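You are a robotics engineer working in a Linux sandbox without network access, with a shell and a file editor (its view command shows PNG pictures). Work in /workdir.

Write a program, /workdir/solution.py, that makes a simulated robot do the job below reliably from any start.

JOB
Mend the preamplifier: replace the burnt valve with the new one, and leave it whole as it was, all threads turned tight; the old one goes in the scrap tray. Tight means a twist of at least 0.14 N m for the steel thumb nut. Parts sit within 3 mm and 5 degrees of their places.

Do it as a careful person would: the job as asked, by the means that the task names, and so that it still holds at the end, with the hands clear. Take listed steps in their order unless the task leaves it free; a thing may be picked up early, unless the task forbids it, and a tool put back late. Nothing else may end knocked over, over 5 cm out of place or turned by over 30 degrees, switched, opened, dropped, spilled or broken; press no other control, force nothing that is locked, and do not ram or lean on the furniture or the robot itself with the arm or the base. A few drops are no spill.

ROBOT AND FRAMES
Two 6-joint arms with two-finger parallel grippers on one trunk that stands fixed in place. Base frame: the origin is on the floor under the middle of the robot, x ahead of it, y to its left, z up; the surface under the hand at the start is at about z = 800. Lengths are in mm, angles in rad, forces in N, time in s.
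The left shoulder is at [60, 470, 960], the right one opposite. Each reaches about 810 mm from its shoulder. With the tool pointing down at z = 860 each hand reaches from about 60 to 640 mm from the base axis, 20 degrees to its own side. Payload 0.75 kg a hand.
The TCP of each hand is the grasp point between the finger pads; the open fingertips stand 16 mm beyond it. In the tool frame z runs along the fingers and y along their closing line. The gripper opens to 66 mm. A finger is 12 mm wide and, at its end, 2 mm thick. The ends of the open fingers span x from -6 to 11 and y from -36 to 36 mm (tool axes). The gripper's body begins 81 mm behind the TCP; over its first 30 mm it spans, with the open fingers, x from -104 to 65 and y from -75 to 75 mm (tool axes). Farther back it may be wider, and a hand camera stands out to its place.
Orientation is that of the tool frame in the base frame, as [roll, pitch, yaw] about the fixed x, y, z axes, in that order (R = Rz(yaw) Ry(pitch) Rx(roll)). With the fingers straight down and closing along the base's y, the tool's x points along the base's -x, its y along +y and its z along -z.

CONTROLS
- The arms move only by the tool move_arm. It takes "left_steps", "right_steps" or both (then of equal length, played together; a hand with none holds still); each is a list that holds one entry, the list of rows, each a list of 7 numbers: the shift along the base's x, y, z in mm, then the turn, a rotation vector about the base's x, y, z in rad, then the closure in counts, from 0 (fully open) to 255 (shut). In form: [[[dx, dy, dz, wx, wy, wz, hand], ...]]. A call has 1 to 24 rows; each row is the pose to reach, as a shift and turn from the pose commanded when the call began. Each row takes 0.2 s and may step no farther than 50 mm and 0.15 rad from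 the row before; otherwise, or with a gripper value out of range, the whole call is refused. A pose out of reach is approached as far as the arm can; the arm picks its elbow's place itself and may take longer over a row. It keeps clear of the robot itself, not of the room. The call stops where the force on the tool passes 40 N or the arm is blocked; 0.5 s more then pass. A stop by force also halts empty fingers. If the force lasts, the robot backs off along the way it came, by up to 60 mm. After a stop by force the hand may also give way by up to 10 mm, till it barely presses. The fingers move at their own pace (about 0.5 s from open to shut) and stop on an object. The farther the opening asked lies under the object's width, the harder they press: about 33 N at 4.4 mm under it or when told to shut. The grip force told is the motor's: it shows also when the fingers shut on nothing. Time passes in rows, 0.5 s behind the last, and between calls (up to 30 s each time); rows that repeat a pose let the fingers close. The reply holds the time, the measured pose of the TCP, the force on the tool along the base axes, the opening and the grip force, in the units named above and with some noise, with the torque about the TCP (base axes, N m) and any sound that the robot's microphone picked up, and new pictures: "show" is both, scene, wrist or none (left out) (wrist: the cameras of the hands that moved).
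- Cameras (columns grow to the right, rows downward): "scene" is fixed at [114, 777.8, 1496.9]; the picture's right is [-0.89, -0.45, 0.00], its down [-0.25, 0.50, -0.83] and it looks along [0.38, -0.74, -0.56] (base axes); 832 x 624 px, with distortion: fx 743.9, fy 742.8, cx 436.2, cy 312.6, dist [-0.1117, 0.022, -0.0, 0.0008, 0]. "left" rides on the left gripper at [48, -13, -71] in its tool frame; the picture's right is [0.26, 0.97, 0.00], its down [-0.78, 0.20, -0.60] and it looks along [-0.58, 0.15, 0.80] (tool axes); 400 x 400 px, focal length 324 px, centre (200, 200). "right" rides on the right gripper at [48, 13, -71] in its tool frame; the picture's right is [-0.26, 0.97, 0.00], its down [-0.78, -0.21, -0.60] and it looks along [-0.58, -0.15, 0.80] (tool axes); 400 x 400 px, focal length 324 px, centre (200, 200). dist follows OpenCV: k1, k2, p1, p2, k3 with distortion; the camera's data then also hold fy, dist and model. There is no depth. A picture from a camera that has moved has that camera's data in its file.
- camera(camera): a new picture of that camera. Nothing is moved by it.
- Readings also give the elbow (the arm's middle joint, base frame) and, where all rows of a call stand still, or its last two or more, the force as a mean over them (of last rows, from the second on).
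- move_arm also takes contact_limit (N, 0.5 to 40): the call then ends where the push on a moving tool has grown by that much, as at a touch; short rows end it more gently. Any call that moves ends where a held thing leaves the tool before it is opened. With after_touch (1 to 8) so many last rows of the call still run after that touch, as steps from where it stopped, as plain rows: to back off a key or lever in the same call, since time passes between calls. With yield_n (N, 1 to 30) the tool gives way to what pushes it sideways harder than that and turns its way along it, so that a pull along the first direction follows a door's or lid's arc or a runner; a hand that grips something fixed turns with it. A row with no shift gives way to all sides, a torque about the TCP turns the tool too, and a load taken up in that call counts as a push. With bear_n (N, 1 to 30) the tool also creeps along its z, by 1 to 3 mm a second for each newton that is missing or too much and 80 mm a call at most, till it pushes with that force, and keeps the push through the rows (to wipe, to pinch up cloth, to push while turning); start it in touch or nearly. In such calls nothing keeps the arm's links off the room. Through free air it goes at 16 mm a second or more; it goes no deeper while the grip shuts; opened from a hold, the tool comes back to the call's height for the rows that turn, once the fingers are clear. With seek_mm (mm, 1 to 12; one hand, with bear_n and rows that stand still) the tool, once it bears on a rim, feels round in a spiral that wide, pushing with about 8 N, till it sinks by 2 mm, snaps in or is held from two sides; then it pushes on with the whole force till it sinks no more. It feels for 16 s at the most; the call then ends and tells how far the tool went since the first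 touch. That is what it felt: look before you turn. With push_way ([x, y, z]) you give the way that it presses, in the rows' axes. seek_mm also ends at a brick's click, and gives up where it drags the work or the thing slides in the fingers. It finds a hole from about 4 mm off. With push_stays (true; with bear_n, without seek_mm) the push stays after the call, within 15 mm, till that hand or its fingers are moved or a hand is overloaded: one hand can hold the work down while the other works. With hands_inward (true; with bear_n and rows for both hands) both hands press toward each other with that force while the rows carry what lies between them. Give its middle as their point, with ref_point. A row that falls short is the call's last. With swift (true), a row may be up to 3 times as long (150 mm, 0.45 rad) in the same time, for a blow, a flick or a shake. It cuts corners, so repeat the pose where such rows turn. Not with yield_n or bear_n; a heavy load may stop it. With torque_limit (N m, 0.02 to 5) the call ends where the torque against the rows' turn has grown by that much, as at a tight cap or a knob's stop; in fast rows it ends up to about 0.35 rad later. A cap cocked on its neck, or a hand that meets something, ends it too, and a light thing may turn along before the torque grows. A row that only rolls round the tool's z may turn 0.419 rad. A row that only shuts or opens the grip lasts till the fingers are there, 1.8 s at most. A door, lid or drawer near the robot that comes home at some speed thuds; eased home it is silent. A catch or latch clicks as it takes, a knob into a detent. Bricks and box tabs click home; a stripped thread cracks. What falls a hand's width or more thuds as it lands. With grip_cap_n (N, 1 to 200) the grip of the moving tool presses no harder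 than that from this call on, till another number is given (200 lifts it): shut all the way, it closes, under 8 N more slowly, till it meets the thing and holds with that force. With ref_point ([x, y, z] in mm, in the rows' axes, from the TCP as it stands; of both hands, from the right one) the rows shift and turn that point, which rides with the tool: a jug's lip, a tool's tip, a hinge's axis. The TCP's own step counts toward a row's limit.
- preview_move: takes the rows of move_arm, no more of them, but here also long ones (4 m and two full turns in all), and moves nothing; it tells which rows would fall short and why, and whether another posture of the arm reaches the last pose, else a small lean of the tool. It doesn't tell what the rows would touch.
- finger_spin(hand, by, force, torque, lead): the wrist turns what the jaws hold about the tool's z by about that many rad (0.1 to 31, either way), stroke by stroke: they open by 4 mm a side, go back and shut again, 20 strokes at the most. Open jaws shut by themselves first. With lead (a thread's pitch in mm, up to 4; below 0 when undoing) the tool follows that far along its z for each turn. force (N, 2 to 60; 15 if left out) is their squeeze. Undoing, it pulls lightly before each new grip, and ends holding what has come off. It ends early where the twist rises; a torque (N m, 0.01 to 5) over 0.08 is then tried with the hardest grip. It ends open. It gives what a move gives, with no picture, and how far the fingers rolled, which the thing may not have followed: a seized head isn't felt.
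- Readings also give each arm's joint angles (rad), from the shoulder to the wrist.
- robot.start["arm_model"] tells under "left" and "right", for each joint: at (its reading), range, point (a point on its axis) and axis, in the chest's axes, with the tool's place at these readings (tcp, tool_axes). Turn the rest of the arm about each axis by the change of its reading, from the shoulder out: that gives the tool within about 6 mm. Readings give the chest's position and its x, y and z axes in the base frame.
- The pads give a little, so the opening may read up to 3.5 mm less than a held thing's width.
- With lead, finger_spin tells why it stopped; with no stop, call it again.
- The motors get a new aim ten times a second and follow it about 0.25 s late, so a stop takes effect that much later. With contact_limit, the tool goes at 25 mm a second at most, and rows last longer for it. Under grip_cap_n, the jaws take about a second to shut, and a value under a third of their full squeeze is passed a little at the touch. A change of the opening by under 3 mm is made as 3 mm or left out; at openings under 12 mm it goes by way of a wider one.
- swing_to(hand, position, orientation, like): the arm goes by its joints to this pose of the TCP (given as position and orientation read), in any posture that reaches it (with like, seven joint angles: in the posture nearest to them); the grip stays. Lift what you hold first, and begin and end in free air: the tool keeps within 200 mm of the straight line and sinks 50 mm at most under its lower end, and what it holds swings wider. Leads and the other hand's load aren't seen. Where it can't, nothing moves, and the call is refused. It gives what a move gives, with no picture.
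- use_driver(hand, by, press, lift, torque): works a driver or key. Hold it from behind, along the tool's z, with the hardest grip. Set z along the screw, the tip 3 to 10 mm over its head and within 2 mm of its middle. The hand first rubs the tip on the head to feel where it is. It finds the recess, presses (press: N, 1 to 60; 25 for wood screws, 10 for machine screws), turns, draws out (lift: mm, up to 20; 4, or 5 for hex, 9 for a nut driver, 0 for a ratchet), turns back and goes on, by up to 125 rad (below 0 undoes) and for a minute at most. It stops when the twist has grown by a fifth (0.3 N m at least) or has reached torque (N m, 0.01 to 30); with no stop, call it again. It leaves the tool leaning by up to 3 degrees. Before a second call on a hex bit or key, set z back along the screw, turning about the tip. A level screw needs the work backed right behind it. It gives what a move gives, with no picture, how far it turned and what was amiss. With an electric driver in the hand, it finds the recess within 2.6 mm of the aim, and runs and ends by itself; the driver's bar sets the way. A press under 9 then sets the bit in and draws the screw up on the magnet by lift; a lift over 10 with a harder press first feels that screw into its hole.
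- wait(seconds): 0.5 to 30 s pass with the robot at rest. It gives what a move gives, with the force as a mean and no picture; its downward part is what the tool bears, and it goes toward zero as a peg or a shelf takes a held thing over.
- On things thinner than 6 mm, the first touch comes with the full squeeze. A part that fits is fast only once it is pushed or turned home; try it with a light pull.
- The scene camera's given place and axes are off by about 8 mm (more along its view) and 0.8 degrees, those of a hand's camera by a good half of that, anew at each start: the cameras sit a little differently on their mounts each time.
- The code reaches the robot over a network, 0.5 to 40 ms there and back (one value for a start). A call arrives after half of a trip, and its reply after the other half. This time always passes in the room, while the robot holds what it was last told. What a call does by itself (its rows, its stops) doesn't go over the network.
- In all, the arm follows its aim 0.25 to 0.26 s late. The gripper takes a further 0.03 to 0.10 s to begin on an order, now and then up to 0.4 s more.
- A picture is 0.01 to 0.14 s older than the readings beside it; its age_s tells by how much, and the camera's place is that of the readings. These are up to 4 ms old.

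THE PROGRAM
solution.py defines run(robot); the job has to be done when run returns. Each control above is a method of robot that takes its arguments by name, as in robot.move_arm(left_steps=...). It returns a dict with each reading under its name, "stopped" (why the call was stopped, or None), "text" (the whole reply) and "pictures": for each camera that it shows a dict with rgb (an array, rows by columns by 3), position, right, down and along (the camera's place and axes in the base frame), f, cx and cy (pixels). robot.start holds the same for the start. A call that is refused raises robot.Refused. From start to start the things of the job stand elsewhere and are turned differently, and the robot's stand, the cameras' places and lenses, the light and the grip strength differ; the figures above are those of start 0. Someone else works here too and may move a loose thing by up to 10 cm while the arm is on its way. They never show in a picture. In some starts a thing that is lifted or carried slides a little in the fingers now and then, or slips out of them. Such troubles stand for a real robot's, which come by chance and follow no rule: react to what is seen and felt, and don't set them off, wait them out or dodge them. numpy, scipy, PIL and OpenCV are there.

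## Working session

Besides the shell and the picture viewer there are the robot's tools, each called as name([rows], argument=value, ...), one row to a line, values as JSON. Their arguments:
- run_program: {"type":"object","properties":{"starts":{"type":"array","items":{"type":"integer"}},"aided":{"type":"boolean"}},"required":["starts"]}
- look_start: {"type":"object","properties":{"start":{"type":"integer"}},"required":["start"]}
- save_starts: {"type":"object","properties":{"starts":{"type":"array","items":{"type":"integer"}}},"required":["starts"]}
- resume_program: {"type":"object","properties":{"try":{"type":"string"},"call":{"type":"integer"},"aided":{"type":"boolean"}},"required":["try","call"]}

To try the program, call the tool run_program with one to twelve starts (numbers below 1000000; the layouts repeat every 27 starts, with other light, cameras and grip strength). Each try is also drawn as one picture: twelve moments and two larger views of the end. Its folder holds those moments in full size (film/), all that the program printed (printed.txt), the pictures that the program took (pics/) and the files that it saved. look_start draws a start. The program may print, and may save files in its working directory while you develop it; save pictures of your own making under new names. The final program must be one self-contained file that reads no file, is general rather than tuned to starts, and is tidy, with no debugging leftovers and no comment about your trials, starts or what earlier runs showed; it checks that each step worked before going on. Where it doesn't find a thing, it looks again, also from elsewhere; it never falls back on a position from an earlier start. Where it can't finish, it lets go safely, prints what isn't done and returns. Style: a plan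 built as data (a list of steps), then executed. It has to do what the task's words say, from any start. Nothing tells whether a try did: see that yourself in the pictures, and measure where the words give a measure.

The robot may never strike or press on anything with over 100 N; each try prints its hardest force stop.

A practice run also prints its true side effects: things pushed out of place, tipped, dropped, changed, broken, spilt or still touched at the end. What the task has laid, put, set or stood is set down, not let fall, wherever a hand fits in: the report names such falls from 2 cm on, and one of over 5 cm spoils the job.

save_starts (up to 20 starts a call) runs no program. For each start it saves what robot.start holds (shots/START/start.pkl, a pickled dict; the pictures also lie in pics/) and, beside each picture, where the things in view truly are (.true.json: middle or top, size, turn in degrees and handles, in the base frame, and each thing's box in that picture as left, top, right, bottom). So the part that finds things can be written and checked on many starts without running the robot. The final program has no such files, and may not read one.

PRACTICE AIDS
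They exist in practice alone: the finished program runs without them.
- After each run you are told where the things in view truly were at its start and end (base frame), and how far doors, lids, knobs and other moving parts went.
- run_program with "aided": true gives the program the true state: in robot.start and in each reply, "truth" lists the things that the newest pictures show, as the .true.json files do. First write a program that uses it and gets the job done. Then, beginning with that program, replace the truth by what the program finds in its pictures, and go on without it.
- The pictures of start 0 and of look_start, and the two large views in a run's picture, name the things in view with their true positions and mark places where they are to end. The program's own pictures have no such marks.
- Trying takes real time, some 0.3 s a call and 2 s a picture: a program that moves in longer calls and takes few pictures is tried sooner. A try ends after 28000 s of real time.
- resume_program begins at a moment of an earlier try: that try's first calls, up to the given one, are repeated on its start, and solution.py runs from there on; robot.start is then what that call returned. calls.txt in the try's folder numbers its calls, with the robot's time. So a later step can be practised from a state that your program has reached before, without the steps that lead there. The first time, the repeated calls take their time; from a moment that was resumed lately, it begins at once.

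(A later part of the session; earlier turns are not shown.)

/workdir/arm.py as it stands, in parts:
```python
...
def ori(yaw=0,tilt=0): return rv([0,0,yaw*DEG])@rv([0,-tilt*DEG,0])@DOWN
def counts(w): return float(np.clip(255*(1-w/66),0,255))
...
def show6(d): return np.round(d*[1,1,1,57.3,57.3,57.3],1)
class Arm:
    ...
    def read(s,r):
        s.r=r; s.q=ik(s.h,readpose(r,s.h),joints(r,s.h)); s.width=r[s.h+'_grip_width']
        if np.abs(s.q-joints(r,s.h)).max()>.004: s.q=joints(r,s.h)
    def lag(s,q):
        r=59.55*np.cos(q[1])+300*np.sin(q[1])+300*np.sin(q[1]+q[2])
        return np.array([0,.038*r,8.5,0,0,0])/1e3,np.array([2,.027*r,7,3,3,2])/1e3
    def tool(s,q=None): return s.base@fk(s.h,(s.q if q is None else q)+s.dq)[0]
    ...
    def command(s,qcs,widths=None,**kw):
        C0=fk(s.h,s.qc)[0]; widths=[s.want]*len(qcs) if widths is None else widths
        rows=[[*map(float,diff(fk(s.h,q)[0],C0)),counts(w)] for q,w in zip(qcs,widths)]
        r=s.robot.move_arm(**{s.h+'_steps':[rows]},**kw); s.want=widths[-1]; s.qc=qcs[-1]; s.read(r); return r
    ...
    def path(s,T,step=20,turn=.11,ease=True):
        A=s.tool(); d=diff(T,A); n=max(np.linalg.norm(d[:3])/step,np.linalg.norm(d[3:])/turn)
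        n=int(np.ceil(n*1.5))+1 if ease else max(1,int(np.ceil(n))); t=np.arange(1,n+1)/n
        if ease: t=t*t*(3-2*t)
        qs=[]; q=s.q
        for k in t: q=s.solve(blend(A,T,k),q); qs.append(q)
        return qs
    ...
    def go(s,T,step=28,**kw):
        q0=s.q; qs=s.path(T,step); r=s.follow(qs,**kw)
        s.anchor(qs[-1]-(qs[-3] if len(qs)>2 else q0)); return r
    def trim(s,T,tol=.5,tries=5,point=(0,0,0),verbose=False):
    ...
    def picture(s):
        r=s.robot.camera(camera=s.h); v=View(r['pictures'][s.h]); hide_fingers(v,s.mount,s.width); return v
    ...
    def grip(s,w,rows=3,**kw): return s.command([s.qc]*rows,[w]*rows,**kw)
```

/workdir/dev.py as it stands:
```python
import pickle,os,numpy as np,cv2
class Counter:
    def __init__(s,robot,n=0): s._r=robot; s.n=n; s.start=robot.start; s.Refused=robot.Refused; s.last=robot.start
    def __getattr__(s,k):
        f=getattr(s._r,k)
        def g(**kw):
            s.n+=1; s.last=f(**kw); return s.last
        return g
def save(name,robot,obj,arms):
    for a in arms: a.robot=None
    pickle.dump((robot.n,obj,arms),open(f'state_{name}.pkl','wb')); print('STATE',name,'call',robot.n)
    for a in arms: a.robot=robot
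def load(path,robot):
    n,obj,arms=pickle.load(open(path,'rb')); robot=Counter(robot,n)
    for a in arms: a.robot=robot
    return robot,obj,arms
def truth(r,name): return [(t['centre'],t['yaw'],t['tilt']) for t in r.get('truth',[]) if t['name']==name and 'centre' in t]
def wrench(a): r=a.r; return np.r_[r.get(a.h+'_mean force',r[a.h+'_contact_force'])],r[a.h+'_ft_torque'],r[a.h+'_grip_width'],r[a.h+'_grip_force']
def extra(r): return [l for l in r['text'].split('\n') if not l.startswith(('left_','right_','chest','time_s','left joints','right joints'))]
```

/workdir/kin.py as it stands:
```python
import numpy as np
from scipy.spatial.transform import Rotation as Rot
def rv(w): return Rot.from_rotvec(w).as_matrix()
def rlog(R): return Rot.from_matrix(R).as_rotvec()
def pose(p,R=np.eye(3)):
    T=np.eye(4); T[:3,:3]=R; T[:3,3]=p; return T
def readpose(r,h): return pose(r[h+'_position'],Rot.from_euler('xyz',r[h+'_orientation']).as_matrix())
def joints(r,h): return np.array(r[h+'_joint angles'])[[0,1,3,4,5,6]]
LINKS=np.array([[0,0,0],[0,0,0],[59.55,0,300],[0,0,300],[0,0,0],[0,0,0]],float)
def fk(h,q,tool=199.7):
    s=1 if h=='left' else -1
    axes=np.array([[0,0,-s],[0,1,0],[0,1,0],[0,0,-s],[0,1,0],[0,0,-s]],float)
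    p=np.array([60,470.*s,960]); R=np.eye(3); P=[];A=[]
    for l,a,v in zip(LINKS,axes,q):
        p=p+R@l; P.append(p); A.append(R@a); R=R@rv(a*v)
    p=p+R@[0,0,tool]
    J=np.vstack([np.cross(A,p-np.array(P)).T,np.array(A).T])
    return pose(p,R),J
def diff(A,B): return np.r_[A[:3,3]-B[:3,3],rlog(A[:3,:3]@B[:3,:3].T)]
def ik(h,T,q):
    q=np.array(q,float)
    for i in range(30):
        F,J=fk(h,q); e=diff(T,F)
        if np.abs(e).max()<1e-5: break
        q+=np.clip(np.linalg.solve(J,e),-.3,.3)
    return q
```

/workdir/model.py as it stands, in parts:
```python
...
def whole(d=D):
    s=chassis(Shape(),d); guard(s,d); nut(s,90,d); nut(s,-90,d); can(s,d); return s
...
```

run_program(starts=[19], aided=true)

```text
start 19: the program ran to its end; ended at 156 s after 35 calls; force stops 0; side effects: guard nut is still touched; picture: runs/006_start19/film.png
truly, at the start (base frame, mm): valve guard middle [390.0, 165.0, 933.0], turned -90.0 degrees; tall valve middle [390.0, 215.0, 898.0], turned -90.0 degrees; tall valve middle [390.0, 115.0, 898.0], turned -90.0 degrees; new valve middle [310.0, -45.0, 846.0], turned 90.0 degrees; screening can middle [390.0, 165.0, 891.0], turned -90.0 degrees; steel thumb nut middle [390.0, 255.0, 949.0], turned -90.0 degrees; steel thumb nut middle [390.0, 75.0, 949.0], turned -90.0 degrees; burnt valve middle [390.0, 165.0, 889.0], turned -90.0 degrees; scrap tray top [440.0, -55.0, 819.0], turned 90.0 degrees; preamplifier chassis middle [414.0, 165.0, 884.0], turned -90.0 degrees; repair board middle [380.0, 195.0, 813.0], turned -90.0 degrees; scrap tray middle [440.0, -55.0, 828.0], turned 90.0 degrees; preamplifier leaflet middle [630.0, 330.0, 933.0], turned -90.0 degrees
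truly, at the end (base frame, mm): valve guard middle [390.0, 165.0, 933.0], turned -90.0 degrees; tall valve middle [390.0, 215.0, 898.0], turned -90.0 degrees; tall valve middle [390.0, 115.0, 898.0], turned -90.0 degrees; new valve middle [310.0, -45.0, 846.0], turned 90.0 degrees; screening can middle [390.0, 165.0, 891.0], turned -90.0 degrees; steel thumb nut middle [389.0, 255.0, 950.0], turned -20.0 degrees; steel thumb nut middle [390.0, 75.0, 949.0], turned -90.0 degrees; scrap tray top [440.0, -55.0, 819.0], turned 90.0 degrees; preamplifier chassis middle [414.0, 165.0, 884.0], turned -90.0 degrees; repair board middle [380.0, 195.0, 813.0], turned -90.0 degrees; preamplifier leaflet middle [630.0, 330.0, 933.0], turned -90.0 degrees; scrap tray middle [440.0, -55.0, 828.0], turned 90.0 degrees; map sheet middle [350.0, -530.0, 800.0], its own corners [[455.0, -381.0, 800.0], [245.0, -381.0, 800.0], [245.0, -678.0, 800.0], [455.0, -678.0, 800.0]], 100% lying open; loan card middle [580.0, 600.0, 801.0], turned -180.0 degrees; booklet middle [600.0, -260.0, 803.0], turned -97.0 degrees; booklet middle [600.0, -260.0, 801.0], turned -86.0 degrees
0.9929742388758782
 look left 0.86 715 [ 4.8  2.5  0.6  3.3 -2.1 -2.1] at [ -67.4    1.9 1071.2]
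 look left 0.83 972 [ 0.2 -0.2 -0.4  0.2 -0.2 -0.2] at [  -7.8  100.8 1039.4]
 look left 0.85 605 [ 0.2 -0.  -0.5 -0.  -0.   0.1] at [ -49.4   39.  1019.4]
 look left 0.77 300 [0.1 0.2 0.2 0.  0.  0. ] at [  0.2  90.1 989.8]
   trim [-0.2 -0.1  0.2 -0.1 -0.   0.1]
 look left 0.77 255 [ 0.1 -0.1 -0.  -0.   0.   0. ] at [  1.2  88.8 974.3]
   trim [-0.2  1.2 -0.3  0.1  0.1 -0.2]
   trim [ 0.2 -0.4  1.9 -0.1 -0.2 -0.2]
   trim [ 0.7 -0.9  0.5 -0.3 -0.6  0.2]
   trim [ 0.2 -0.3  0.4 -0.1 -0.3  0.2]
   trim [ 0.2 -0.3  0.4 -0.1 -0.2 -0.3]
 look left 0.8 241 [-0.2 -0.  -0.   0.   0.   0. ] at [  0.6  89.2 960.9]
   trim [ 0.4  0.8  0.1 -0.2 -0.   0.1]
   trim [ 0.3 -0.1  1.3  0.  -0.2  0.1]
   trim [-0.1 -0.3 -0.7  0.2  0.  -0.3]
   trim [-0.3 -0.1  0.1  0.2  0.2 -0.1]
(array([ 2.2, -1.1,  3.9]), [0.08, 0.26, 0.0], 39.9, 0.1)
STATE nut call 29
(array([ 2.8, -1.1,  6. ]), [0.0, 0.29, -0.01], 20.8, 33.1) [ 0.3  0.1 -0.4 -0.2 -0.3  0.1]
 look left 0.83 171 [-0.1  0.1  0.   0.   0.   0. ] at [  1.2  90.2 960.6]
['fingers rolled: -5.411', 'strokes: 7'] 112.0 (array([ 1.3, -0.7,  1.4]), [0.19, 0.19, -0.03], 33.0, 0.1) [ -1.2   0.4   1.4   0.1   0.3 117.2]
[([390.0, 255.0, 950.0], -149.0, 0), ([390.0, 75.0, 949.0], -90.0, 0)]
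['fingers rolled: -2.339', 'strokes: 4', 'stopped: the arm has no room for the strokes'] 155.9 (array([ 6.3, -3.6,  3.9]), [0.12, 0.27, -0.05], 21.1, 22.9) [ -1.4   0.4   3.3   0.2   0.4 116.4]
[([389.0, 255.0, 950.0], -20.0, 0), ([390.0, 75.0, 949.0], -90.0, 0)]
```

```bash
cd /workdir; ls runs/006_start19/film runs/006_start19/pics | tr '\n' ' '; python3 -c "
import cv2; print(cv2.imread('runs/006_start19/film.png').shape)"; tail -7 runs/006_start19/calls.txt
```

```text
runs/006_start19/film: 00_0s.png 01_7s.png 02_13s.png 03_19s.png 04_25s.png 05_32s.png 06_32s.png 07_38s.png 08_43s.png 09_112s.png 10_156s.png 11_156s.png  runs/006_start19/pics: 000_left.json 000_left.png 000_right.json 000_right.png 000_scene.json 000_scene.png 006_left.json 006_left.png 008_left.json 008_left.png 014_left.json 014_left.png 017_left.json 017_left.png 019_left.json 019_left.png 022_left.json 022_left.png 024_left.json 024_left.png 032_left.json 032_left.png 038_left.json 038_left.png 041_left.json 041_left.png 044_left.json 044_left.png (1000, 1280, 3)
29 43.9 s move_arm
30 45.6 s move_arm
31 45.6 s camera
32 112.0 s finger_spin
33 112.0 s camera
34 155.9 s finger_spin
35 155.9 s camera
```

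View /workdir/runs/006_start19/film.png

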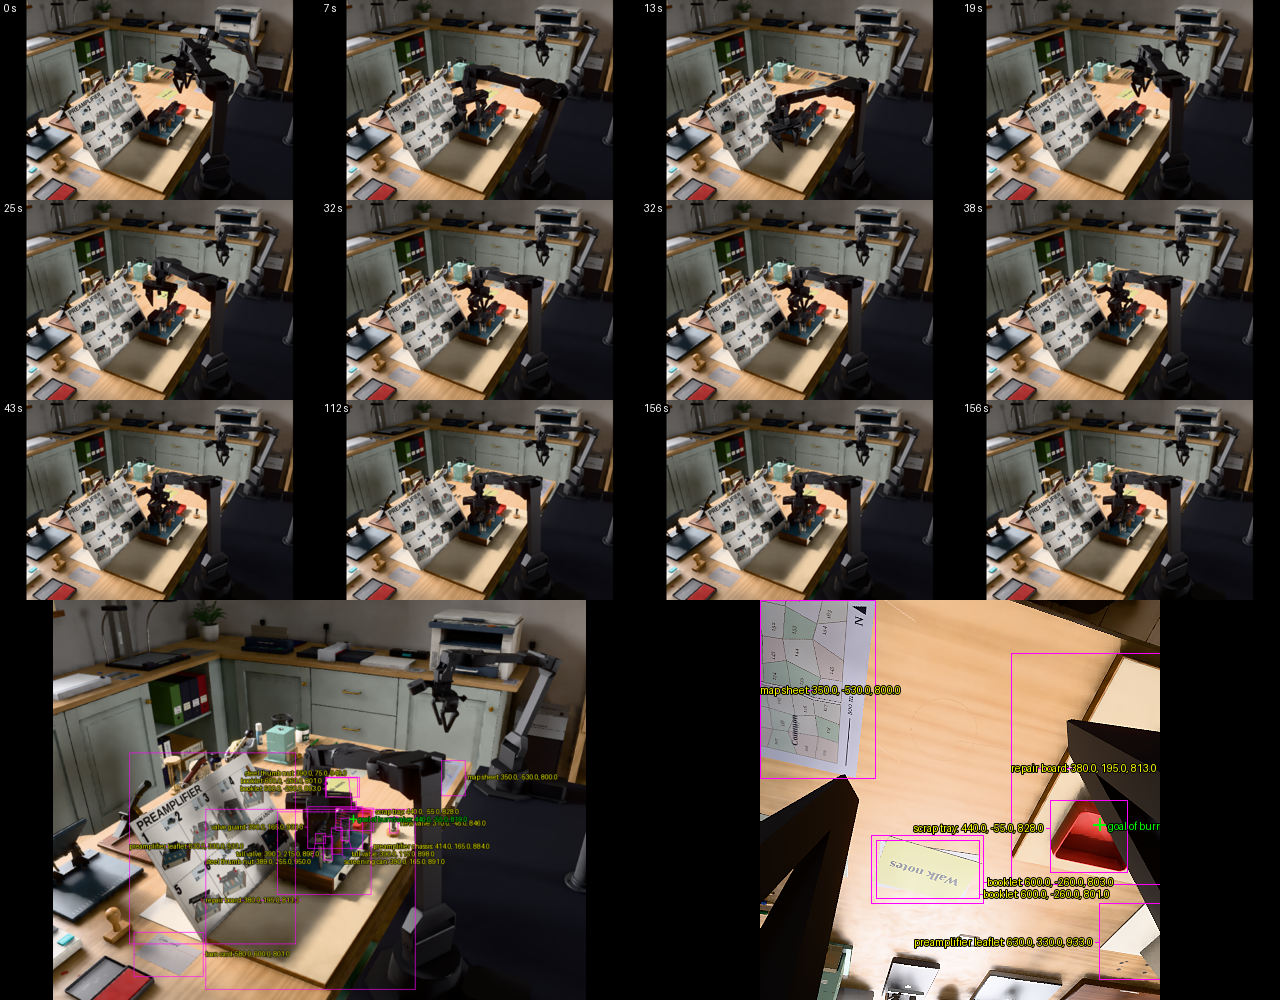

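```bash
cd /workdir; cat >> arm.py <<'E'
    def roll(s,by,rise=0,step=.38,**kw):
        n=int(np.ceil(abs(by)/step)); C0=fk(s.h,s.qc)[0]; axis=-C0[:3,2]; sg=1 if s.h=='left' else -1; q0=s.q
        rows=[[0,0,rise*k/n,*map(float,axis*by*k/n),counts(s.want)] for k in range(1,n+1)]
        r=s.robot.move_arm(**{s.h+'_steps':[rows]},**kw); s.read(r)
        s.qc=ik(s.h,pose([0,0,rise])@fk(s.h,s.qc+[0,0,0,0,0,sg*by])[0],s.qc+[0,0,0,0,0,sg*by])
        if r['stopped']: s.qc[5]=s.q[5]
        return r
E
cat > solution.py <<'E'
import sys; sys.path.insert(0,'/workdir')
from arm import *
import dev
def run(robot):
    robot,G,(L,R)=dev.load('/workdir/runs/006_start19/state_nut.pkl',robot); S=whole()
    T=pose([0,90,961],ori(0))
    def st(tag,pic=False):
        print(tag,round(L.r['time_s']),show6(diff(L.tool(),T)),*dev.wrench(L),dev.extra(L.r),dev.truth(robot.camera(camera='left'),'steel thumb nut')[:1] if pic else '')
    L.grip(32,1); L.roll(-90*DEG); st('back')
    for k in range(10):
        L.grip(0,1); st('shut')
        if k==0:
            for j in range(3): L.roll(3*DEG); st('bit')
            L.roll(171*DEG,rise=.4)
        else: L.roll(180*DEG,rise=.4)
        st('turn',True)
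        if k>=1:
            A=L.tool(); qc=L.qc; L.go(pose([0,0,3])@A,step=2); st('pull',True)
            if L.tool()[2,3]>A[2,3]+2.5: break
            L.go(A,step=2); st('down')
        L.grip(32,1); L.roll(-180*DEG); st('back')
    dev.save('loose',robot,G,[L,R])
E
```

```text
(no output)
```

resume_program(try="runs/006_start19", call=29, aided=true)

```text
start 19: the program ran to its end; ended at 137 s after 82 calls; force stops 0; side effects: none; picture: runs/007_start19/film.png
truly, at the start (base frame, mm): valve guard middle [390.0, 165.0, 933.0], turned -90.0 degrees; tall valve middle [390.0, 215.0, 898.0], turned -90.0 degrees; tall valve middle [390.0, 115.0, 898.0], turned -90.0 degrees; new valve middle [310.0, -45.0, 846.0], turned 90.0 degrees; screening can middle [390.0, 165.0, 891.0], turned -90.0 degrees; steel thumb nut middle [390.0, 255.0, 949.0], turned -90.0 degrees; steel thumb nut middle [390.0, 75.0, 949.0], turned -90.0 degrees; burnt valve middle [390.0, 165.0, 889.0], turned -90.0 degrees; scrap tray top [440.0, -55.0, 819.0], turned 90.0 degrees; preamplifier chassis middle [414.0, 165.0, 884.0], turned -90.0 degrees; repair board middle [380.0, 195.0, 813.0], turned -90.0 degrees; scrap tray middle [440.0, -55.0, 828.0], turned 90.0 degrees; preamplifier leaflet middle [630.0, 330.0, 933.0], turned -90.0 degrees
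truly, at the end (base frame, mm): valve guard middle [372.0, 172.0, 933.0], turned -80.0 degrees; tall valve middle [364.0, 221.0, 898.0], turned -80.0 degrees; new valve middle [310.0, -45.0, 846.0], turned 90.0 degrees; screening can middle [372.0, 172.0, 891.0], turned -80.0 degrees; steel thumb nut middle [357.0, 260.0, 953.0], turned -77.0 degrees; scrap tray top [440.0, -55.0, 819.0], turned 90.0 degrees; preamplifier chassis middle [397.0, 176.0, 884.0], turned -80.0 degrees; repair board middle [380.0, 195.0, 813.0], turned -90.0 degrees; preamplifier leaflet middle [630.0, 330.0, 933.0], turned -90.0 degrees; scrap tray middle [440.0, -55.0, 828.0], turned 90.0 degrees; map sheet middle [350.0, -530.0, 800.0], its own corners [[455.0, -381.0, 800.0], [245.0, -381.0, 800.0], [245.0, -678.0, 800.0], [455.0, -678.0, 800.0]], 100% lying open; loan card middle [580.0, 600.0, 801.0], turned -180.0 degrees; booklet middle [600.0, -260.0, 803.0], turned -97.0 degrees; booklet middle [600.0, -260.0, 801.0], turned -86.0 degrees
 258.0, 951.0], -74.0, 0)]
down 97 [-18.    1.6   1.9   0.1  -0.6  85.2] [ 11.3 -10.    0.3] [0.01, 0.44, -0.02] 19.1 33.4 [] 
back 100 [-17.7   3.7   1.2   0.9  -0.6 -94.8] [ 5.2 -4.7 -0.9] [0.02, -0.14, -0.03] 32.3 0.1 [] 
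shut 101 [-17.7   3.7   1.1   0.7  -0.8 -95. ] [ 6.7 -5.1  0.1] [0.34, 0.09, -0.03] 19.1 32.4 [] 
turn 104 [-18.3   2.5   1.7  -0.3  -1.   84.2] [-4.1  0.7 -4.5] [-0.22, -0.37, -0.01] 19.5 33.2 [] [([372.0, 258.0, 952.0], 106.0, 0)]
pull 105 [-18.3   2.4   1.9  -0.1  -1.   84.4] [ 4.7 -3.2 -8.3] [-0.23, -0.17, 0.05] 19.1 32.9 [] [([372.0, 258.0, 952.0], 106.0, 0)]
down 106 [-18.2   2.4   1.7  -0.3  -1.1  83.9] [ 13.9 -10.8   0.8] [0.3, 0.31, -0.03] 19.1 32.9 [] 
back 109 [-21.9   3.6   0.7   1.   -1.4 -95.8] [ 9.7 -7.3  0.3] [0.23, 0.18, -0.06] 32.3 0.0 [] 
shut 110 [-20.4   4.    0.9   0.9  -1.8 -96.2] [ 8.3 -5.5  0.2] [-0.03, -0.12, 0.01] 19.5 33.6 [] 
turn 113 [-22.1   3.2   1.7  -0.6  -1.2  82.8] [-2.5  0.  -5.7] [-0.07, -0.43, -0.01] 19.5 32.8 [] [([368.0, 258.0, 952.0], -74.0, 0)]
pull 114 [-23.9   3.2   2.   -0.   -1.1  83. ] [ 4.2 -3.8 -8.8] [-0.22, -0.19, 0.01] 19.1 32.7 [] [([367.0, 259.0, 952.0], -74.0, 0)]
down 115 [-23.8   3.3   1.8  -0.2  -1.2  83. ] [14.1 -9.5  1.3] [0.32, 0.32, -0.08] 19.1 32.9 [] 
back 119 [-25.1   5.    0.7   1.1  -0.9 -97. ] [ 9.3 -5.5 -0.4] [0.11, 0.14, -0.01] 32.3 0.0 [] 
shut 120 [-24.5   4.9   0.6   1.   -1.1 -97.2] [ 8.4 -5.7 -0.1] [0.19, 0.12, -0.04] 19.5 33.0 [] 
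turn 122 [-26.4   3.4   1.1  -0.6  -1.3  81.8] [-2.3  0.  -5.4] [-0.15, -0.31, 0.01] 19.1 33.2 [] [([364.0, 259.0, 953.0], 105.0, 0)]
pull 123 [-26.4   3.3   1.2  -0.6  -1.3  81.8] [ 7.1 -4.5 -8. ] [-0.23, -0.18, -0.01] 19.1 32.7 [] [([364.0, 259.0, 953.0], 105.0, 0)]
down 124 [-26.3   3.4   1.1  -0.5  -1.4  81.8] [ 16.8 -10.5  -0.8] [0.01, 0.24, -0.01] 19.1 33.1 [] 
back 128 [-30.9   6.    1.7   1.2  -1.8 -98.1] [ 8.6 -5.8 -0.5] [0.08, 0.06, -0.03] 32.3 0.0 [] 
shut 129 [-29.1   6.2   2.1   1.2  -2.3 -98.2] [ 9.4 -6.6 -0.4] [0.24, 0.15, -0.03] 19.5 32.1 [] 
turn 131 [-31.4   4.    2.9  -0.8  -1.3  80.6] [-1.3 -1.2 -6.6] [-0.08, -0.39, -0.03] 19.5 32.7 [] [([359.0, 260.0, 953.0], -76.0, 0)]
pull 132 [-33.5   4.2   2.8  -0.1  -0.9  80.7] [ 5.6 -5.8 -9.6] [-0.25, -0.33, 0.02] 19.1 33.0 [] [([357.0, 260.0, 953.0], -76.0, 0)]
down 134 [-33.4   4.4   2.7  -0.3  -1.   80.2] [10.2 -8.4  0.5] [0.15, 0.46, 0.01] 19.1 32.8 [] 
back 137 [-33.7   7.    1.8   1.2  -0.9 -99.8] [ 4.  -3.8 -1.9] [-0.04, -0.28, 0.01] 32.3 0.1 [] 
STATE loose call 111
```

```bash
cd /workdir; head -32 runs/007_start19/printed.txt | cut -c1-170
```

```text
back 46 [  0.5   0.3  -1.6   0.3   0.1 -89.9] [-3.9  2.4  0.6] [-0.04, -0.21, -0.05] 32.0 0.1 [] 
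shut 47 [  0.4   0.   -1.6   0.2   0.  -90.3] [-3.5  2.3  1.2] [-0.21, -0.01, 0.03] 20.8 32.6 [] 
bit 48 [  0.3   0.   -1.5   0.4   0.2 -88.1] [-0.3 -0.2  4.1] [-0.06, 0.29, -0.14] 20.8 32.8 [] 
bit 48 [  0.3   0.   -1.6   0.3   0.  -85.2] [-5.4  4.4  0.3] [-0.03, -0.33, -0.16] 20.8 32.9 [] 
bit 49 [  0.3   0.   -1.6   0.3   0.1 -82.1] [-5.1  3.4  0.5] [-0.02, -0.34, -0.09] 20.8 32.9 [] 
turn 51 [ 0.2 -0.1 -1.2  0.1 -0.2 89.3] [-0.1  0.7  3.4] [0.18, 0.05, -0.05] 20.8 33.4 [] [([390.0, 255.0, 949.0], 89.0, 0)]
back 54 [  0.4   0.4  -1.8   0.4   0.1 -89.8] [-4.5  3.6 -0.3] [-0.22, -0.17, 0.01] 31.7 0.1 [] 
shut 56 [  0.1   0.4  -1.8   0.4   0.2 -90. ] [-4.9  3.4  0.1] [-0.23, -0.08, 0.08] 20.8 32.5 [] 
turn 58 [ 0.2 -0.1 -1.6  0.2 -0.3 89.3] [ 6.2 -3.3  6.7] [0.19, 0.45, -0.02] 20.8 32.7 [] [([390.0, 255.0, 950.0], -91.0, 0)]
pull 59 [-0.  -0.  -1.4  0.2 -0.2 89.5] [  1.3  -2.2 -11.4] [-0.04, -0.31, -0.02] 20.8 32.9 [] [([390.0, 255.0, 950.0], -91.0, 0)]
down 60 [ 0.1  0.  -1.5 -0.  -0.3 89.5] [12.1 -6.5  0.6] [0.21, 0.39, -0.03] 20.8 32.8 [] 
back 64 [ -0.7   2.1  -1.3   0.8  -0.2 -90.4] [10.2 -6.  -0.2] [0.22, 0.16, -0.02] 31.7 0.0 [] 
shut 65 [ -0.3   2.   -1.1   0.8  -0.4 -90.5] [ 8.6 -4.7  0.3] [0.04, 0.04, 0.01] 20.8 33.0 [] 
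turn 67 [-2.9 -1.2 -0.7 -0.3 -0.5 88.2] [ 0.5 -1.8 -3.5] [0.16, 0.0, -0.09] 20.8 32.7 [] [([388.0, 255.0, 950.0], 89.0, 0)]
pull 68 [-3.6 -1.3 -0.4 -0.1 -0.4 88.6] [ 3.9 -3.8 -9. ] [-0.27, -0.27, 0.01] 20.8 33.1 [] [([387.0, 256.0, 950.0], 89.0, 0)]
down 70 [-3.6 -1.2 -0.5 -0.1 -0.4 88.6] [11.3 -8.  -0.9] [-0.18, 0.1, 0.04] 20.8 33.0 [] 
back 73 [ -4.6   0.1  -0.5   1.   -1.1 -91.8] [10.  -6.   1.1] [0.24, 0.19, -0.07] 31.7 0.0 [] 
shut 74 [ -4.1   0.7  -0.5   1.   -1.4 -91.8] [11.8 -7.5  0.7] [0.23, 0.48, -0.08] 20.8 33.3 [] 
turn 76 [-6.3  1.5  0.1 -0.1 -0.6 87.6] [-5.1  1.9 -6.6] [-0.18, -0.4, -0.03] 20.8 33.4 [] [([384.0, 256.0, 951.0], -89.0, 0)]
pull 77 [-7.9  1.4  0.4  0.2 -0.1 87.8] [ 2.  -2.3 -9.5] [-0.19, -0.36, 0.09] 20.8 33.5 [] [([382.0, 256.0, 951.0], -89.0, 0)]
down 79 [-7.9  1.4  0.5  0.2 -0.2 87.6] [10.7 -5.9  0.1] [-0.03, 0.39, 0.04] 20.8 33.2 [] 
back 82 [ -9.3   2.8   0.1   0.5  -0.4 -92.5] [ 9.7 -6.4  0.6] [0.15, 0.13, 0.0] 31.7 0.1 [] 
shut 83 [ -8.2   3.9   0.3   0.4  -0.4 -92.6] [ 9.  -5.2 -0.4] [0.12, -0.02, -0.05] 20.1 33.1 [] 
turn 85 [-11.2  -0.8   0.5  -0.3  -0.5  86.2] [ 0.1 -1.9 -5.3] [-0.04, 0.11, -0.08] 19.8 33.5 [] [([379.0, 257.0, 951.0], 99.0, 0)]
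pull 87 [-11.2  -0.9   0.6  -0.3  -0.5  86.2] [ 1.9 -2.  -8.4] [-0.23, -0.26, 0.04] 19.8 33.4 [] [([379.0, 257.0, 951.0], 99.0, 0)]
down 88 [-11.2  -0.7   0.6  -0.3  -0.5  86.1] [ 16.  -10.2  -0.5] [0.03, 0.21, 0.0] 19.8 33.2 [] 
back 91 [-14.7   2.4   1.    0.6  -1.  -93.5] [10.3 -7.2  0.5] [0.12, 0.14, -0.02] 31.7 0.1 [] 
shut 92 [-13.2   3.7   1.    0.7  -1.4 -93.6] [10.1 -6.2 -0.1] [0.14, 0.32, 0.03] 19.5 32.6 [] 
turn 94 [-15.8   1.5   2.   -0.1  -0.8  85.3] [-1.2  0.  -3.7] [0.16, 0.03, -0.1] 19.5 32.8 [] [([375.0, 258.0, 951.0], -74.0, 0)]
pull 96 [-18.1   1.5   2.1   0.5  -0.4  85.3] [ 1.9 -2.5 -8.5] [-0.25, -0.4, 0.06] 19.1 33.2 [] [([372.0, 258.0, 951.0], -74.0, 0)]
down 97 [-18.    1.6   1.9   0.1  -0.6  85.2] [ 11.3 -10.    0.3] [0.01, 0.44, -0.02] 19.1 33.4 [] 
back 100 [-17.7   3.7   1.2   0.9  -0.6 -94.8] [ 5.2 -4.7 -0.9] [0.02, -0.14, -0.03] 32.3 0.1 [] 
```

```bash
cd /workdir; cat > t8.py <<'E'
from kin import *
import pickle
np.set_printoptions(precision=2,suppress=True,linewidth=200)
log=pickle.load(open('runs/004_start19/log.pkl','rb')); out=pickle.load(open('id.pkl','rb'))
idx=[i for i,o in enumerate(out) if o[3]=='far']
for a in idx[:4]:
    U=[];W=[]
    for l,o in zip(log[a+4:a+88],out[a+4:a+88]):
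        h=l['h']; r=l['r']; U.append(np.r_[(o[1]-o[0]),1]); W.append(np.r_[r[h+'_contact_force'],r[h+'_ft_torque']])
    U=np.array(U);W=np.array(W); J=fk(h,out[a][0])[1]; Jw=fk(h,out[a][0],0)[1]
    for nm,tau in (('wrist',np.c_[W[:,:3]@Jw[:3,:3]/1000,W[:,3:]@J[3:,3:]]),('tcp',np.c_[W[:,:3]@J[:3,:3]/1000,W[:,3:]@J[3:,3:]])):
        K=np.linalg.lstsq(U,tau,rcond=None)[0]; print(nm,'resid',(tau-U@K).std(0),'range',np.percentile(tau,5,0),np.percentile(tau,95,0)); print(K[:6].T.round(0)[:3,:3].tolist(),np.diag(K[:6])[3:])
E
python3 t8.py
```

```text
wrist resid [0.19 0.37 0.54 0.05 0.13 0.02] range [-0.38 -1.44 -1.44 -0.12 -0.3  -0.04] [0.41 2.72 1.9  0.13 0.3  0.04]
[[-31.0, 6.0, -15.0], [-45.0, -187.0, -17.0], [6.0, 11.0, -183.0]] [-25.35  -8.13  -5.32]
tcp resid [0.19 0.47 1.15 0.05 0.13 0.02] range [-0.38 -0.9  -4.16 -0.12 -0.3  -0.04] [0.41 2.28 4.16 0.13 0.3  0.04]
[[-31.0, 7.0, -15.0], [-9.0, -49.0, -171.0], [42.0, 148.0, -337.0]] [-25.35  -8.13  -5.32]
wrist resid [0.28 0.45 0.6  0.04 0.17 0.02] range [-0.55 -1.72 -1.26 -0.12 -0.3  -0.04] [0.5  3.66 1.74 0.13 0.3  0.05]
[[2.0, -6.0, -20.0], [-34.0, -182.0, -1.0], [59.0, -12.0, -205.0]] [-28.01  14.76  -4.89]
tcp resid [0.28 0.81 1.58 0.04 0.17 0.02] range [-0.55 -1.48 -5.13 -0.12 -0.3  -0.04] [0.5  2.65 4.91 0.13 0.3  0.05]
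[[2.0, -6.0, -19.0], [77.0, -44.0, -283.0], [170.0, 126.0, -487.0]] [-28.01  14.76  -4.89]
wrist resid [0.16 0.35 0.37 0.04 0.13 0.03] range [-0.29 -1.23 -1.54 -0.12 -0.29 -0.07] [0.32 1.99 1.8  0.08 0.29 0.05]
[[-41.0, 3.0, -3.0], [-6.0, -161.0, -29.0], [-19.0, -12.0, -192.0]] [-18.94 -29.29   0.41]
tcp resid [0.16 0.25 0.71 0.04 0.13 0.03] range [-0.29 -1.36 -3.37 -0.12 -0.29 -0.07] [0.32 1.45 3.39 0.08 0.29 0.05]
[[-41.0, 2.0, -3.0], [-15.0, -69.0, -142.0], [-29.0, 81.0, -305.0]] [-18.94 -29.29   0.41]
wrist resid [0.24 0.32 0.65 0.05 0.15 0.02] range [-0.42 -1.79 -1.48 -0.12 -0.27 -0.05] [0.39 3.21 1.71 0.12 0.27 0.04]
[[-44.0, -2.0, 2.0], [56.0, -177.0, -35.0], [3.0, -11.0, -203.0]] [-17.25 -14.83  -3.47]
tcp resid [0.23 0.67 1.4  0.05 0.15 0.02] range [-0.41 -2.08 -4.31 -0.12 -0.27 -0.05] [0.38 2.02 3.97 0.12 0.27 0.04]
[[-43.0, -2.0, 1.0], [21.0, -68.0, -226.0], [-32.0, 98.0, -395.0]] [-17.25 -14.83  -3.47]
```

```bash
cd /workdir
cat >> arm.py <<'E'
    def bias(s,force,q=None):
        q=s.q if q is None else q
        J=fk(s.h,q+s.dq)[1]; return q-s.lag(q)[0]+(J[:3].T@(s.base[:3,:3].T@np.array(force,float)))/1e3/np.array([200,200,200,50,50,20])
    def press(s,force,q=None,rows=3,hold=0,**kw):
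        goal=s.bias(force,q); rows=max(rows,int(np.abs(goal-s.qc).max()/.03)+1)
        return s.command([s.qc+(goal-s.qc)*min(1,(k+1)/rows) for k in range(rows+hold)],**kw)
E
cat > solution.py <<'E'
import sys; sys.path.insert(0,'/workdir')
from arm import *
import dev
def run(robot):
    robot,G,(L,R)=dev.load('/workdir/runs/006_start19/state_nut.pkl',robot); S=whole()
    T=pose([0,90,961],ori(0))
    def st(tag,pic=False):
        print(tag,round(L.r['time_s']),show6(diff(L.tool(),T)),*dev.wrench(L)[:3],dev.extra(L.r),dev.truth(robot.camera(camera='left'),'steel thumb nut')[:1] if pic else '')
    L.press([0,0,0]); L.grip(32,1); L.roll(-90*DEG); st('back')
    for k in range(32):
        L.grip(0,1); q=L.q; z=L.tool()[2,3]
        if k>=1: L.press([0,0,7],rows=1)
        L.roll(180*DEG); st('turn',k%2)
        if L.tool()[2,3]>z+2: break
        L.press([0,0,0],rows=1)
        L.grip(32,1); L.roll(-180*DEG)
        if k%4==3: L.trim(pose([1,90,961+.4*k],ori(-90)),tol=1,tries=2); L.press([0,0,0],rows=1); st('back')
    dev.save('loose',robot,G,[L,R]); L.picture()
E
```

```text
(no output)
```

resume_program(try="runs/006_start19", call=29, aided=true)

```text
start 19: the program ran to its end; ended at 142 s after 83 calls; force stops 0; side effects: guard nut is still touched; picture: runs/008_start19/film.png
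truly, at the start (base frame, mm): valve guard middle [390.0, 165.0, 933.0], turned -90.0 degrees; tall valve middle [390.0, 215.0, 898.0], turned -90.0 degrees; tall valve middle [390.0, 115.0, 898.0], turned -90.0 degrees; new valve middle [310.0, -45.0, 846.0], turned 90.0 degrees; screening can middle [390.0, 165.0, 891.0], turned -90.0 degrees; steel thumb nut middle [390.0, 255.0, 949.0], turned -90.0 degrees; steel thumb nut middle [390.0, 75.0, 949.0], turned -90.0 degrees; burnt valve middle [390.0, 165.0, 889.0], turned -90.0 degrees; scrap tray top [440.0, -55.0, 819.0], turned 90.0 degrees; preamplifier chassis middle [414.0, 165.0, 884.0], turned -90.0 degrees; repair board middle [380.0, 195.0, 813.0], turned -90.0 degrees; scrap tray middle [440.0, -55.0, 828.0], turned 90.0 degrees; preamplifier leaflet middle [630.0, 330.0, 933.0], turned -90.0 degrees
truly, at the end (base frame, mm): valve guard middle [390.0, 165.0, 933.0], turned -90.0 degrees; tall valve middle [390.0, 215.0, 898.0], turned -90.0 degrees; tall valve middle [390.0, 115.0, 898.0], turned -90.0 degrees; new valve middle [310.0, -45.0, 846.0], turned 90.0 degrees; screening can middle [390.0, 165.0, 891.0], turned -90.0 degrees; steel thumb nut middle [390.0, 256.0, 956.0], turned -77.0 degrees; steel thumb nut middle [390.0, 75.0, 949.0], turned -90.0 degrees; scrap tray top [440.0, -55.0, 819.0], turned 90.0 degrees; preamplifier chassis middle [415.0, 165.0, 884.0], turned -90.0 degrees; repair board middle [380.0, 195.0, 813.0], turned -90.0 degrees; preamplifier leaflet middle [630.0, 330.0, 933.0], turned -90.0 degrees; scrap tray middle [440.0, -55.0, 828.0], turned 90.0 degrees; map sheet middle [350.0, -530.0, 800.0], its own corners [[455.0, -381.0, 800.0], [245.0, -381.0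, 800.0], [245.0, -678.0, 800.0], [455.0, -678.0, 800.0]], 100% lying open; loan card middle [580.0, 600.0, 801.0], turned -180.0 degrees; booklet middle [600.0, -260.0, 803.0], turned -97.0 degrees; booklet middle [600.0, -260.0, 801.0], turned -86.0 degrees
back 47 [  1.3   0.1   0.1   0.1  -0.3 -89.5] [0.7 0.  1.1] [0.09, 0.03, -0.02] 32.0 [] 
turn 51 [ 0.7  0.6  0.1 -0.  -0.1 89.7] [ 2.1 -1.3  3.6] [0.17, -0.01, -0.09] 20.8 [] 
turn 58 [ 0.4  0.1  0.9 -0.2 -0.  89.6] [ 2.2 -2.2 -8.1] [0.01, -0.1, 0.02] 20.8 [] [([390.0, 255.0, 950.0], -90.0, 0)]
turn 66 [-0.   0.1  1.4 -0.1 -0.2 90. ] [ 4.  -2.5 -3.6] [0.14, 0.38, -0.01] 20.8 [] 
turn 74 [ 0.5  0.9  2.1 -0.2 -0.2 90.1] [ 1.3 -0.1 -5.7] [-0.02, -0.31, 0.02] 20.8 [] [([390.0, 255.0, 951.0], -89.0, 0)]
back 80 [  1.    0.2   1.9   0.2  -0.6 -90.3] [ 1.2  0.7 -0.2] [0.02, -0.06, -0.02] 31.7 [] 
turn 84 [ 0.6  1.2  2.4 -0.2 -0.3 89.6] [-0.1  1.4 -4.4] [-0.06, -0.23, 0.01] 20.8 [] 
turn 92 [ 0.5 -0.1  3.2 -0.4 -0.3 88.9] [ 4.8 -4.7 -4.7] [0.22, 0.22, -0.06] 20.8 [] [([390.0, 255.0, 951.0], -87.0, 0)]
turn 100 [ 0.3  0.6  3.8 -0.4 -0.4 89.1] [ 1.6  0.1 -5.8] [0.12, 0.26, -0.03] 20.8 [] 
turn 108 [ 0.4  0.7  4.3 -0.6 -0.3 88.8] [ 5.5 -2.8 -2.2] [0.12, 0.28, 0.0] 20.8 [] [([391.0, 255.0, 952.0], -85.0, 0)]
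back 115 [  0.9  -1.2   2.   -0.   -0.5 -90.1] [-2.3  1.5 -2.4] [-0.06, -0.26, -0.01] 31.7 [] 
turn 119 [ 1.   2.1  2.1  0.2 -0.1 89.5] [ 2.3  1.1 -1.4] [-0.06, -0.18, 0.02] 20.8 [] 
turn 126 [ 0.5 -1.3  2.9 -0.4 -0.2 89.1] [ 3.6 -2.4 -6.6] [0.18, 0.23, -0.03] 20.1 [] [([391.0, 255.0, 953.0], -81.0, 0)]
turn 134 [ 0.9  2.3  3.7  0.2 -0.3 89. ] [ 6.2 -2.  -1.6] [0.36, 0.2, -0.08] 20.5 [] 
turn 142 [ 0.2 -1.   6.3 -0.6 -0.3 88.7] [ 3.9 -4.6 -5.3] [-0.02, 0.11, 0.0] 19.8 [] [([390.0, 256.0, 956.0], -77.0, 0)]
STATE loose call 111
```

```bash
cd /workdir; ls -la; wc -l *.py
```

```text
total 85516
drwxr-xr-x  8 agent agent     4096 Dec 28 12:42 .
drwxr-xr-x 22 root  root      4096 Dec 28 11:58 ..
drwxr-xr-x  2 agent agent     4096 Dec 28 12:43 __pycache__
-rw-r--r--  1 agent agent     5713 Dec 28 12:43 arm.py
-rw-r--r--  1 agent agent     1065 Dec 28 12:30 dev.py
-rw-r--r--  1 agent agent     1591 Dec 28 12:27 dims.py
-rw-r--r--  1 agent agent     3127 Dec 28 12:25 fing.py
-rw-r--r--  1 agent agent 43645242 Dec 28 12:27 fits.pkl
-rw-r--r--  1 agent agent 43681730 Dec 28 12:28 fits2.pkl
-rw-r--r--  1 agent agent   110240 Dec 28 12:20 id.pkl
-rw-r--r--  1 agent agent     1150 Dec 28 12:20 kin.py
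-rw-r--r--  1 agent agent     5103 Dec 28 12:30 model.py
-rw-r--r--  1 agent agent      547 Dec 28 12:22 mont.py
drwxr-xr-x  2 agent agent     4096 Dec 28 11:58 pics
drwxr-xr-x 10 agent agent     4096 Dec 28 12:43 runs
drwxr-xr-x 29 agent agent     4096 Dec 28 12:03 shots
-rw-r--r--  1 agent agent      883 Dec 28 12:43 solution.py
drwxr-xr-x  3 agent agent     4096 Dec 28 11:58 start0
-rw-r--r--  1 agent agent      914 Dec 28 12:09 summ.py
-rw-r--r--  1 agent agent     2632 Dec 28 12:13 t1.py
-rw-r--r--  1 agent agent      710 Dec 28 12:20 t2.py
-rw-r--r--  1 agent agent     1134 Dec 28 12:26 t3.py
-rw-r--r--  1 agent agent      682 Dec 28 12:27 t4.py
-rw-r--r--  1 agent agent     1246 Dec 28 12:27 t5.py
-rw-r--r--  1 agent agent     1760 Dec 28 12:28 t6.py
-rw-r--r--  1 agent agent      688 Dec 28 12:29 t7.py
-rw-r--r--  1 agent agent      842 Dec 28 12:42 t8.py
drwxr-xr-x  2 agent agent     4096 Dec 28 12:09 v
-rw-r--r--  1 agent agent     6434 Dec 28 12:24 vis.py
-rw-r--r--  1 agent agent      792 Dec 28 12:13 zoom.py
   92 arm.py
   19 dev.py
   23 dims.py
   53 fing.py
   26 kin.py
   80 model.py
    8 mont.py
   18 solution.py
   16 summ.py
   34 t1.py
   14 t2.py
   17 t3.py
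   10 t4.py
   21 t5.py
   21 t6.py
    8 t7.py
   12 t8.py
  105 vis.py
   15 zoom.py
  592 total
```

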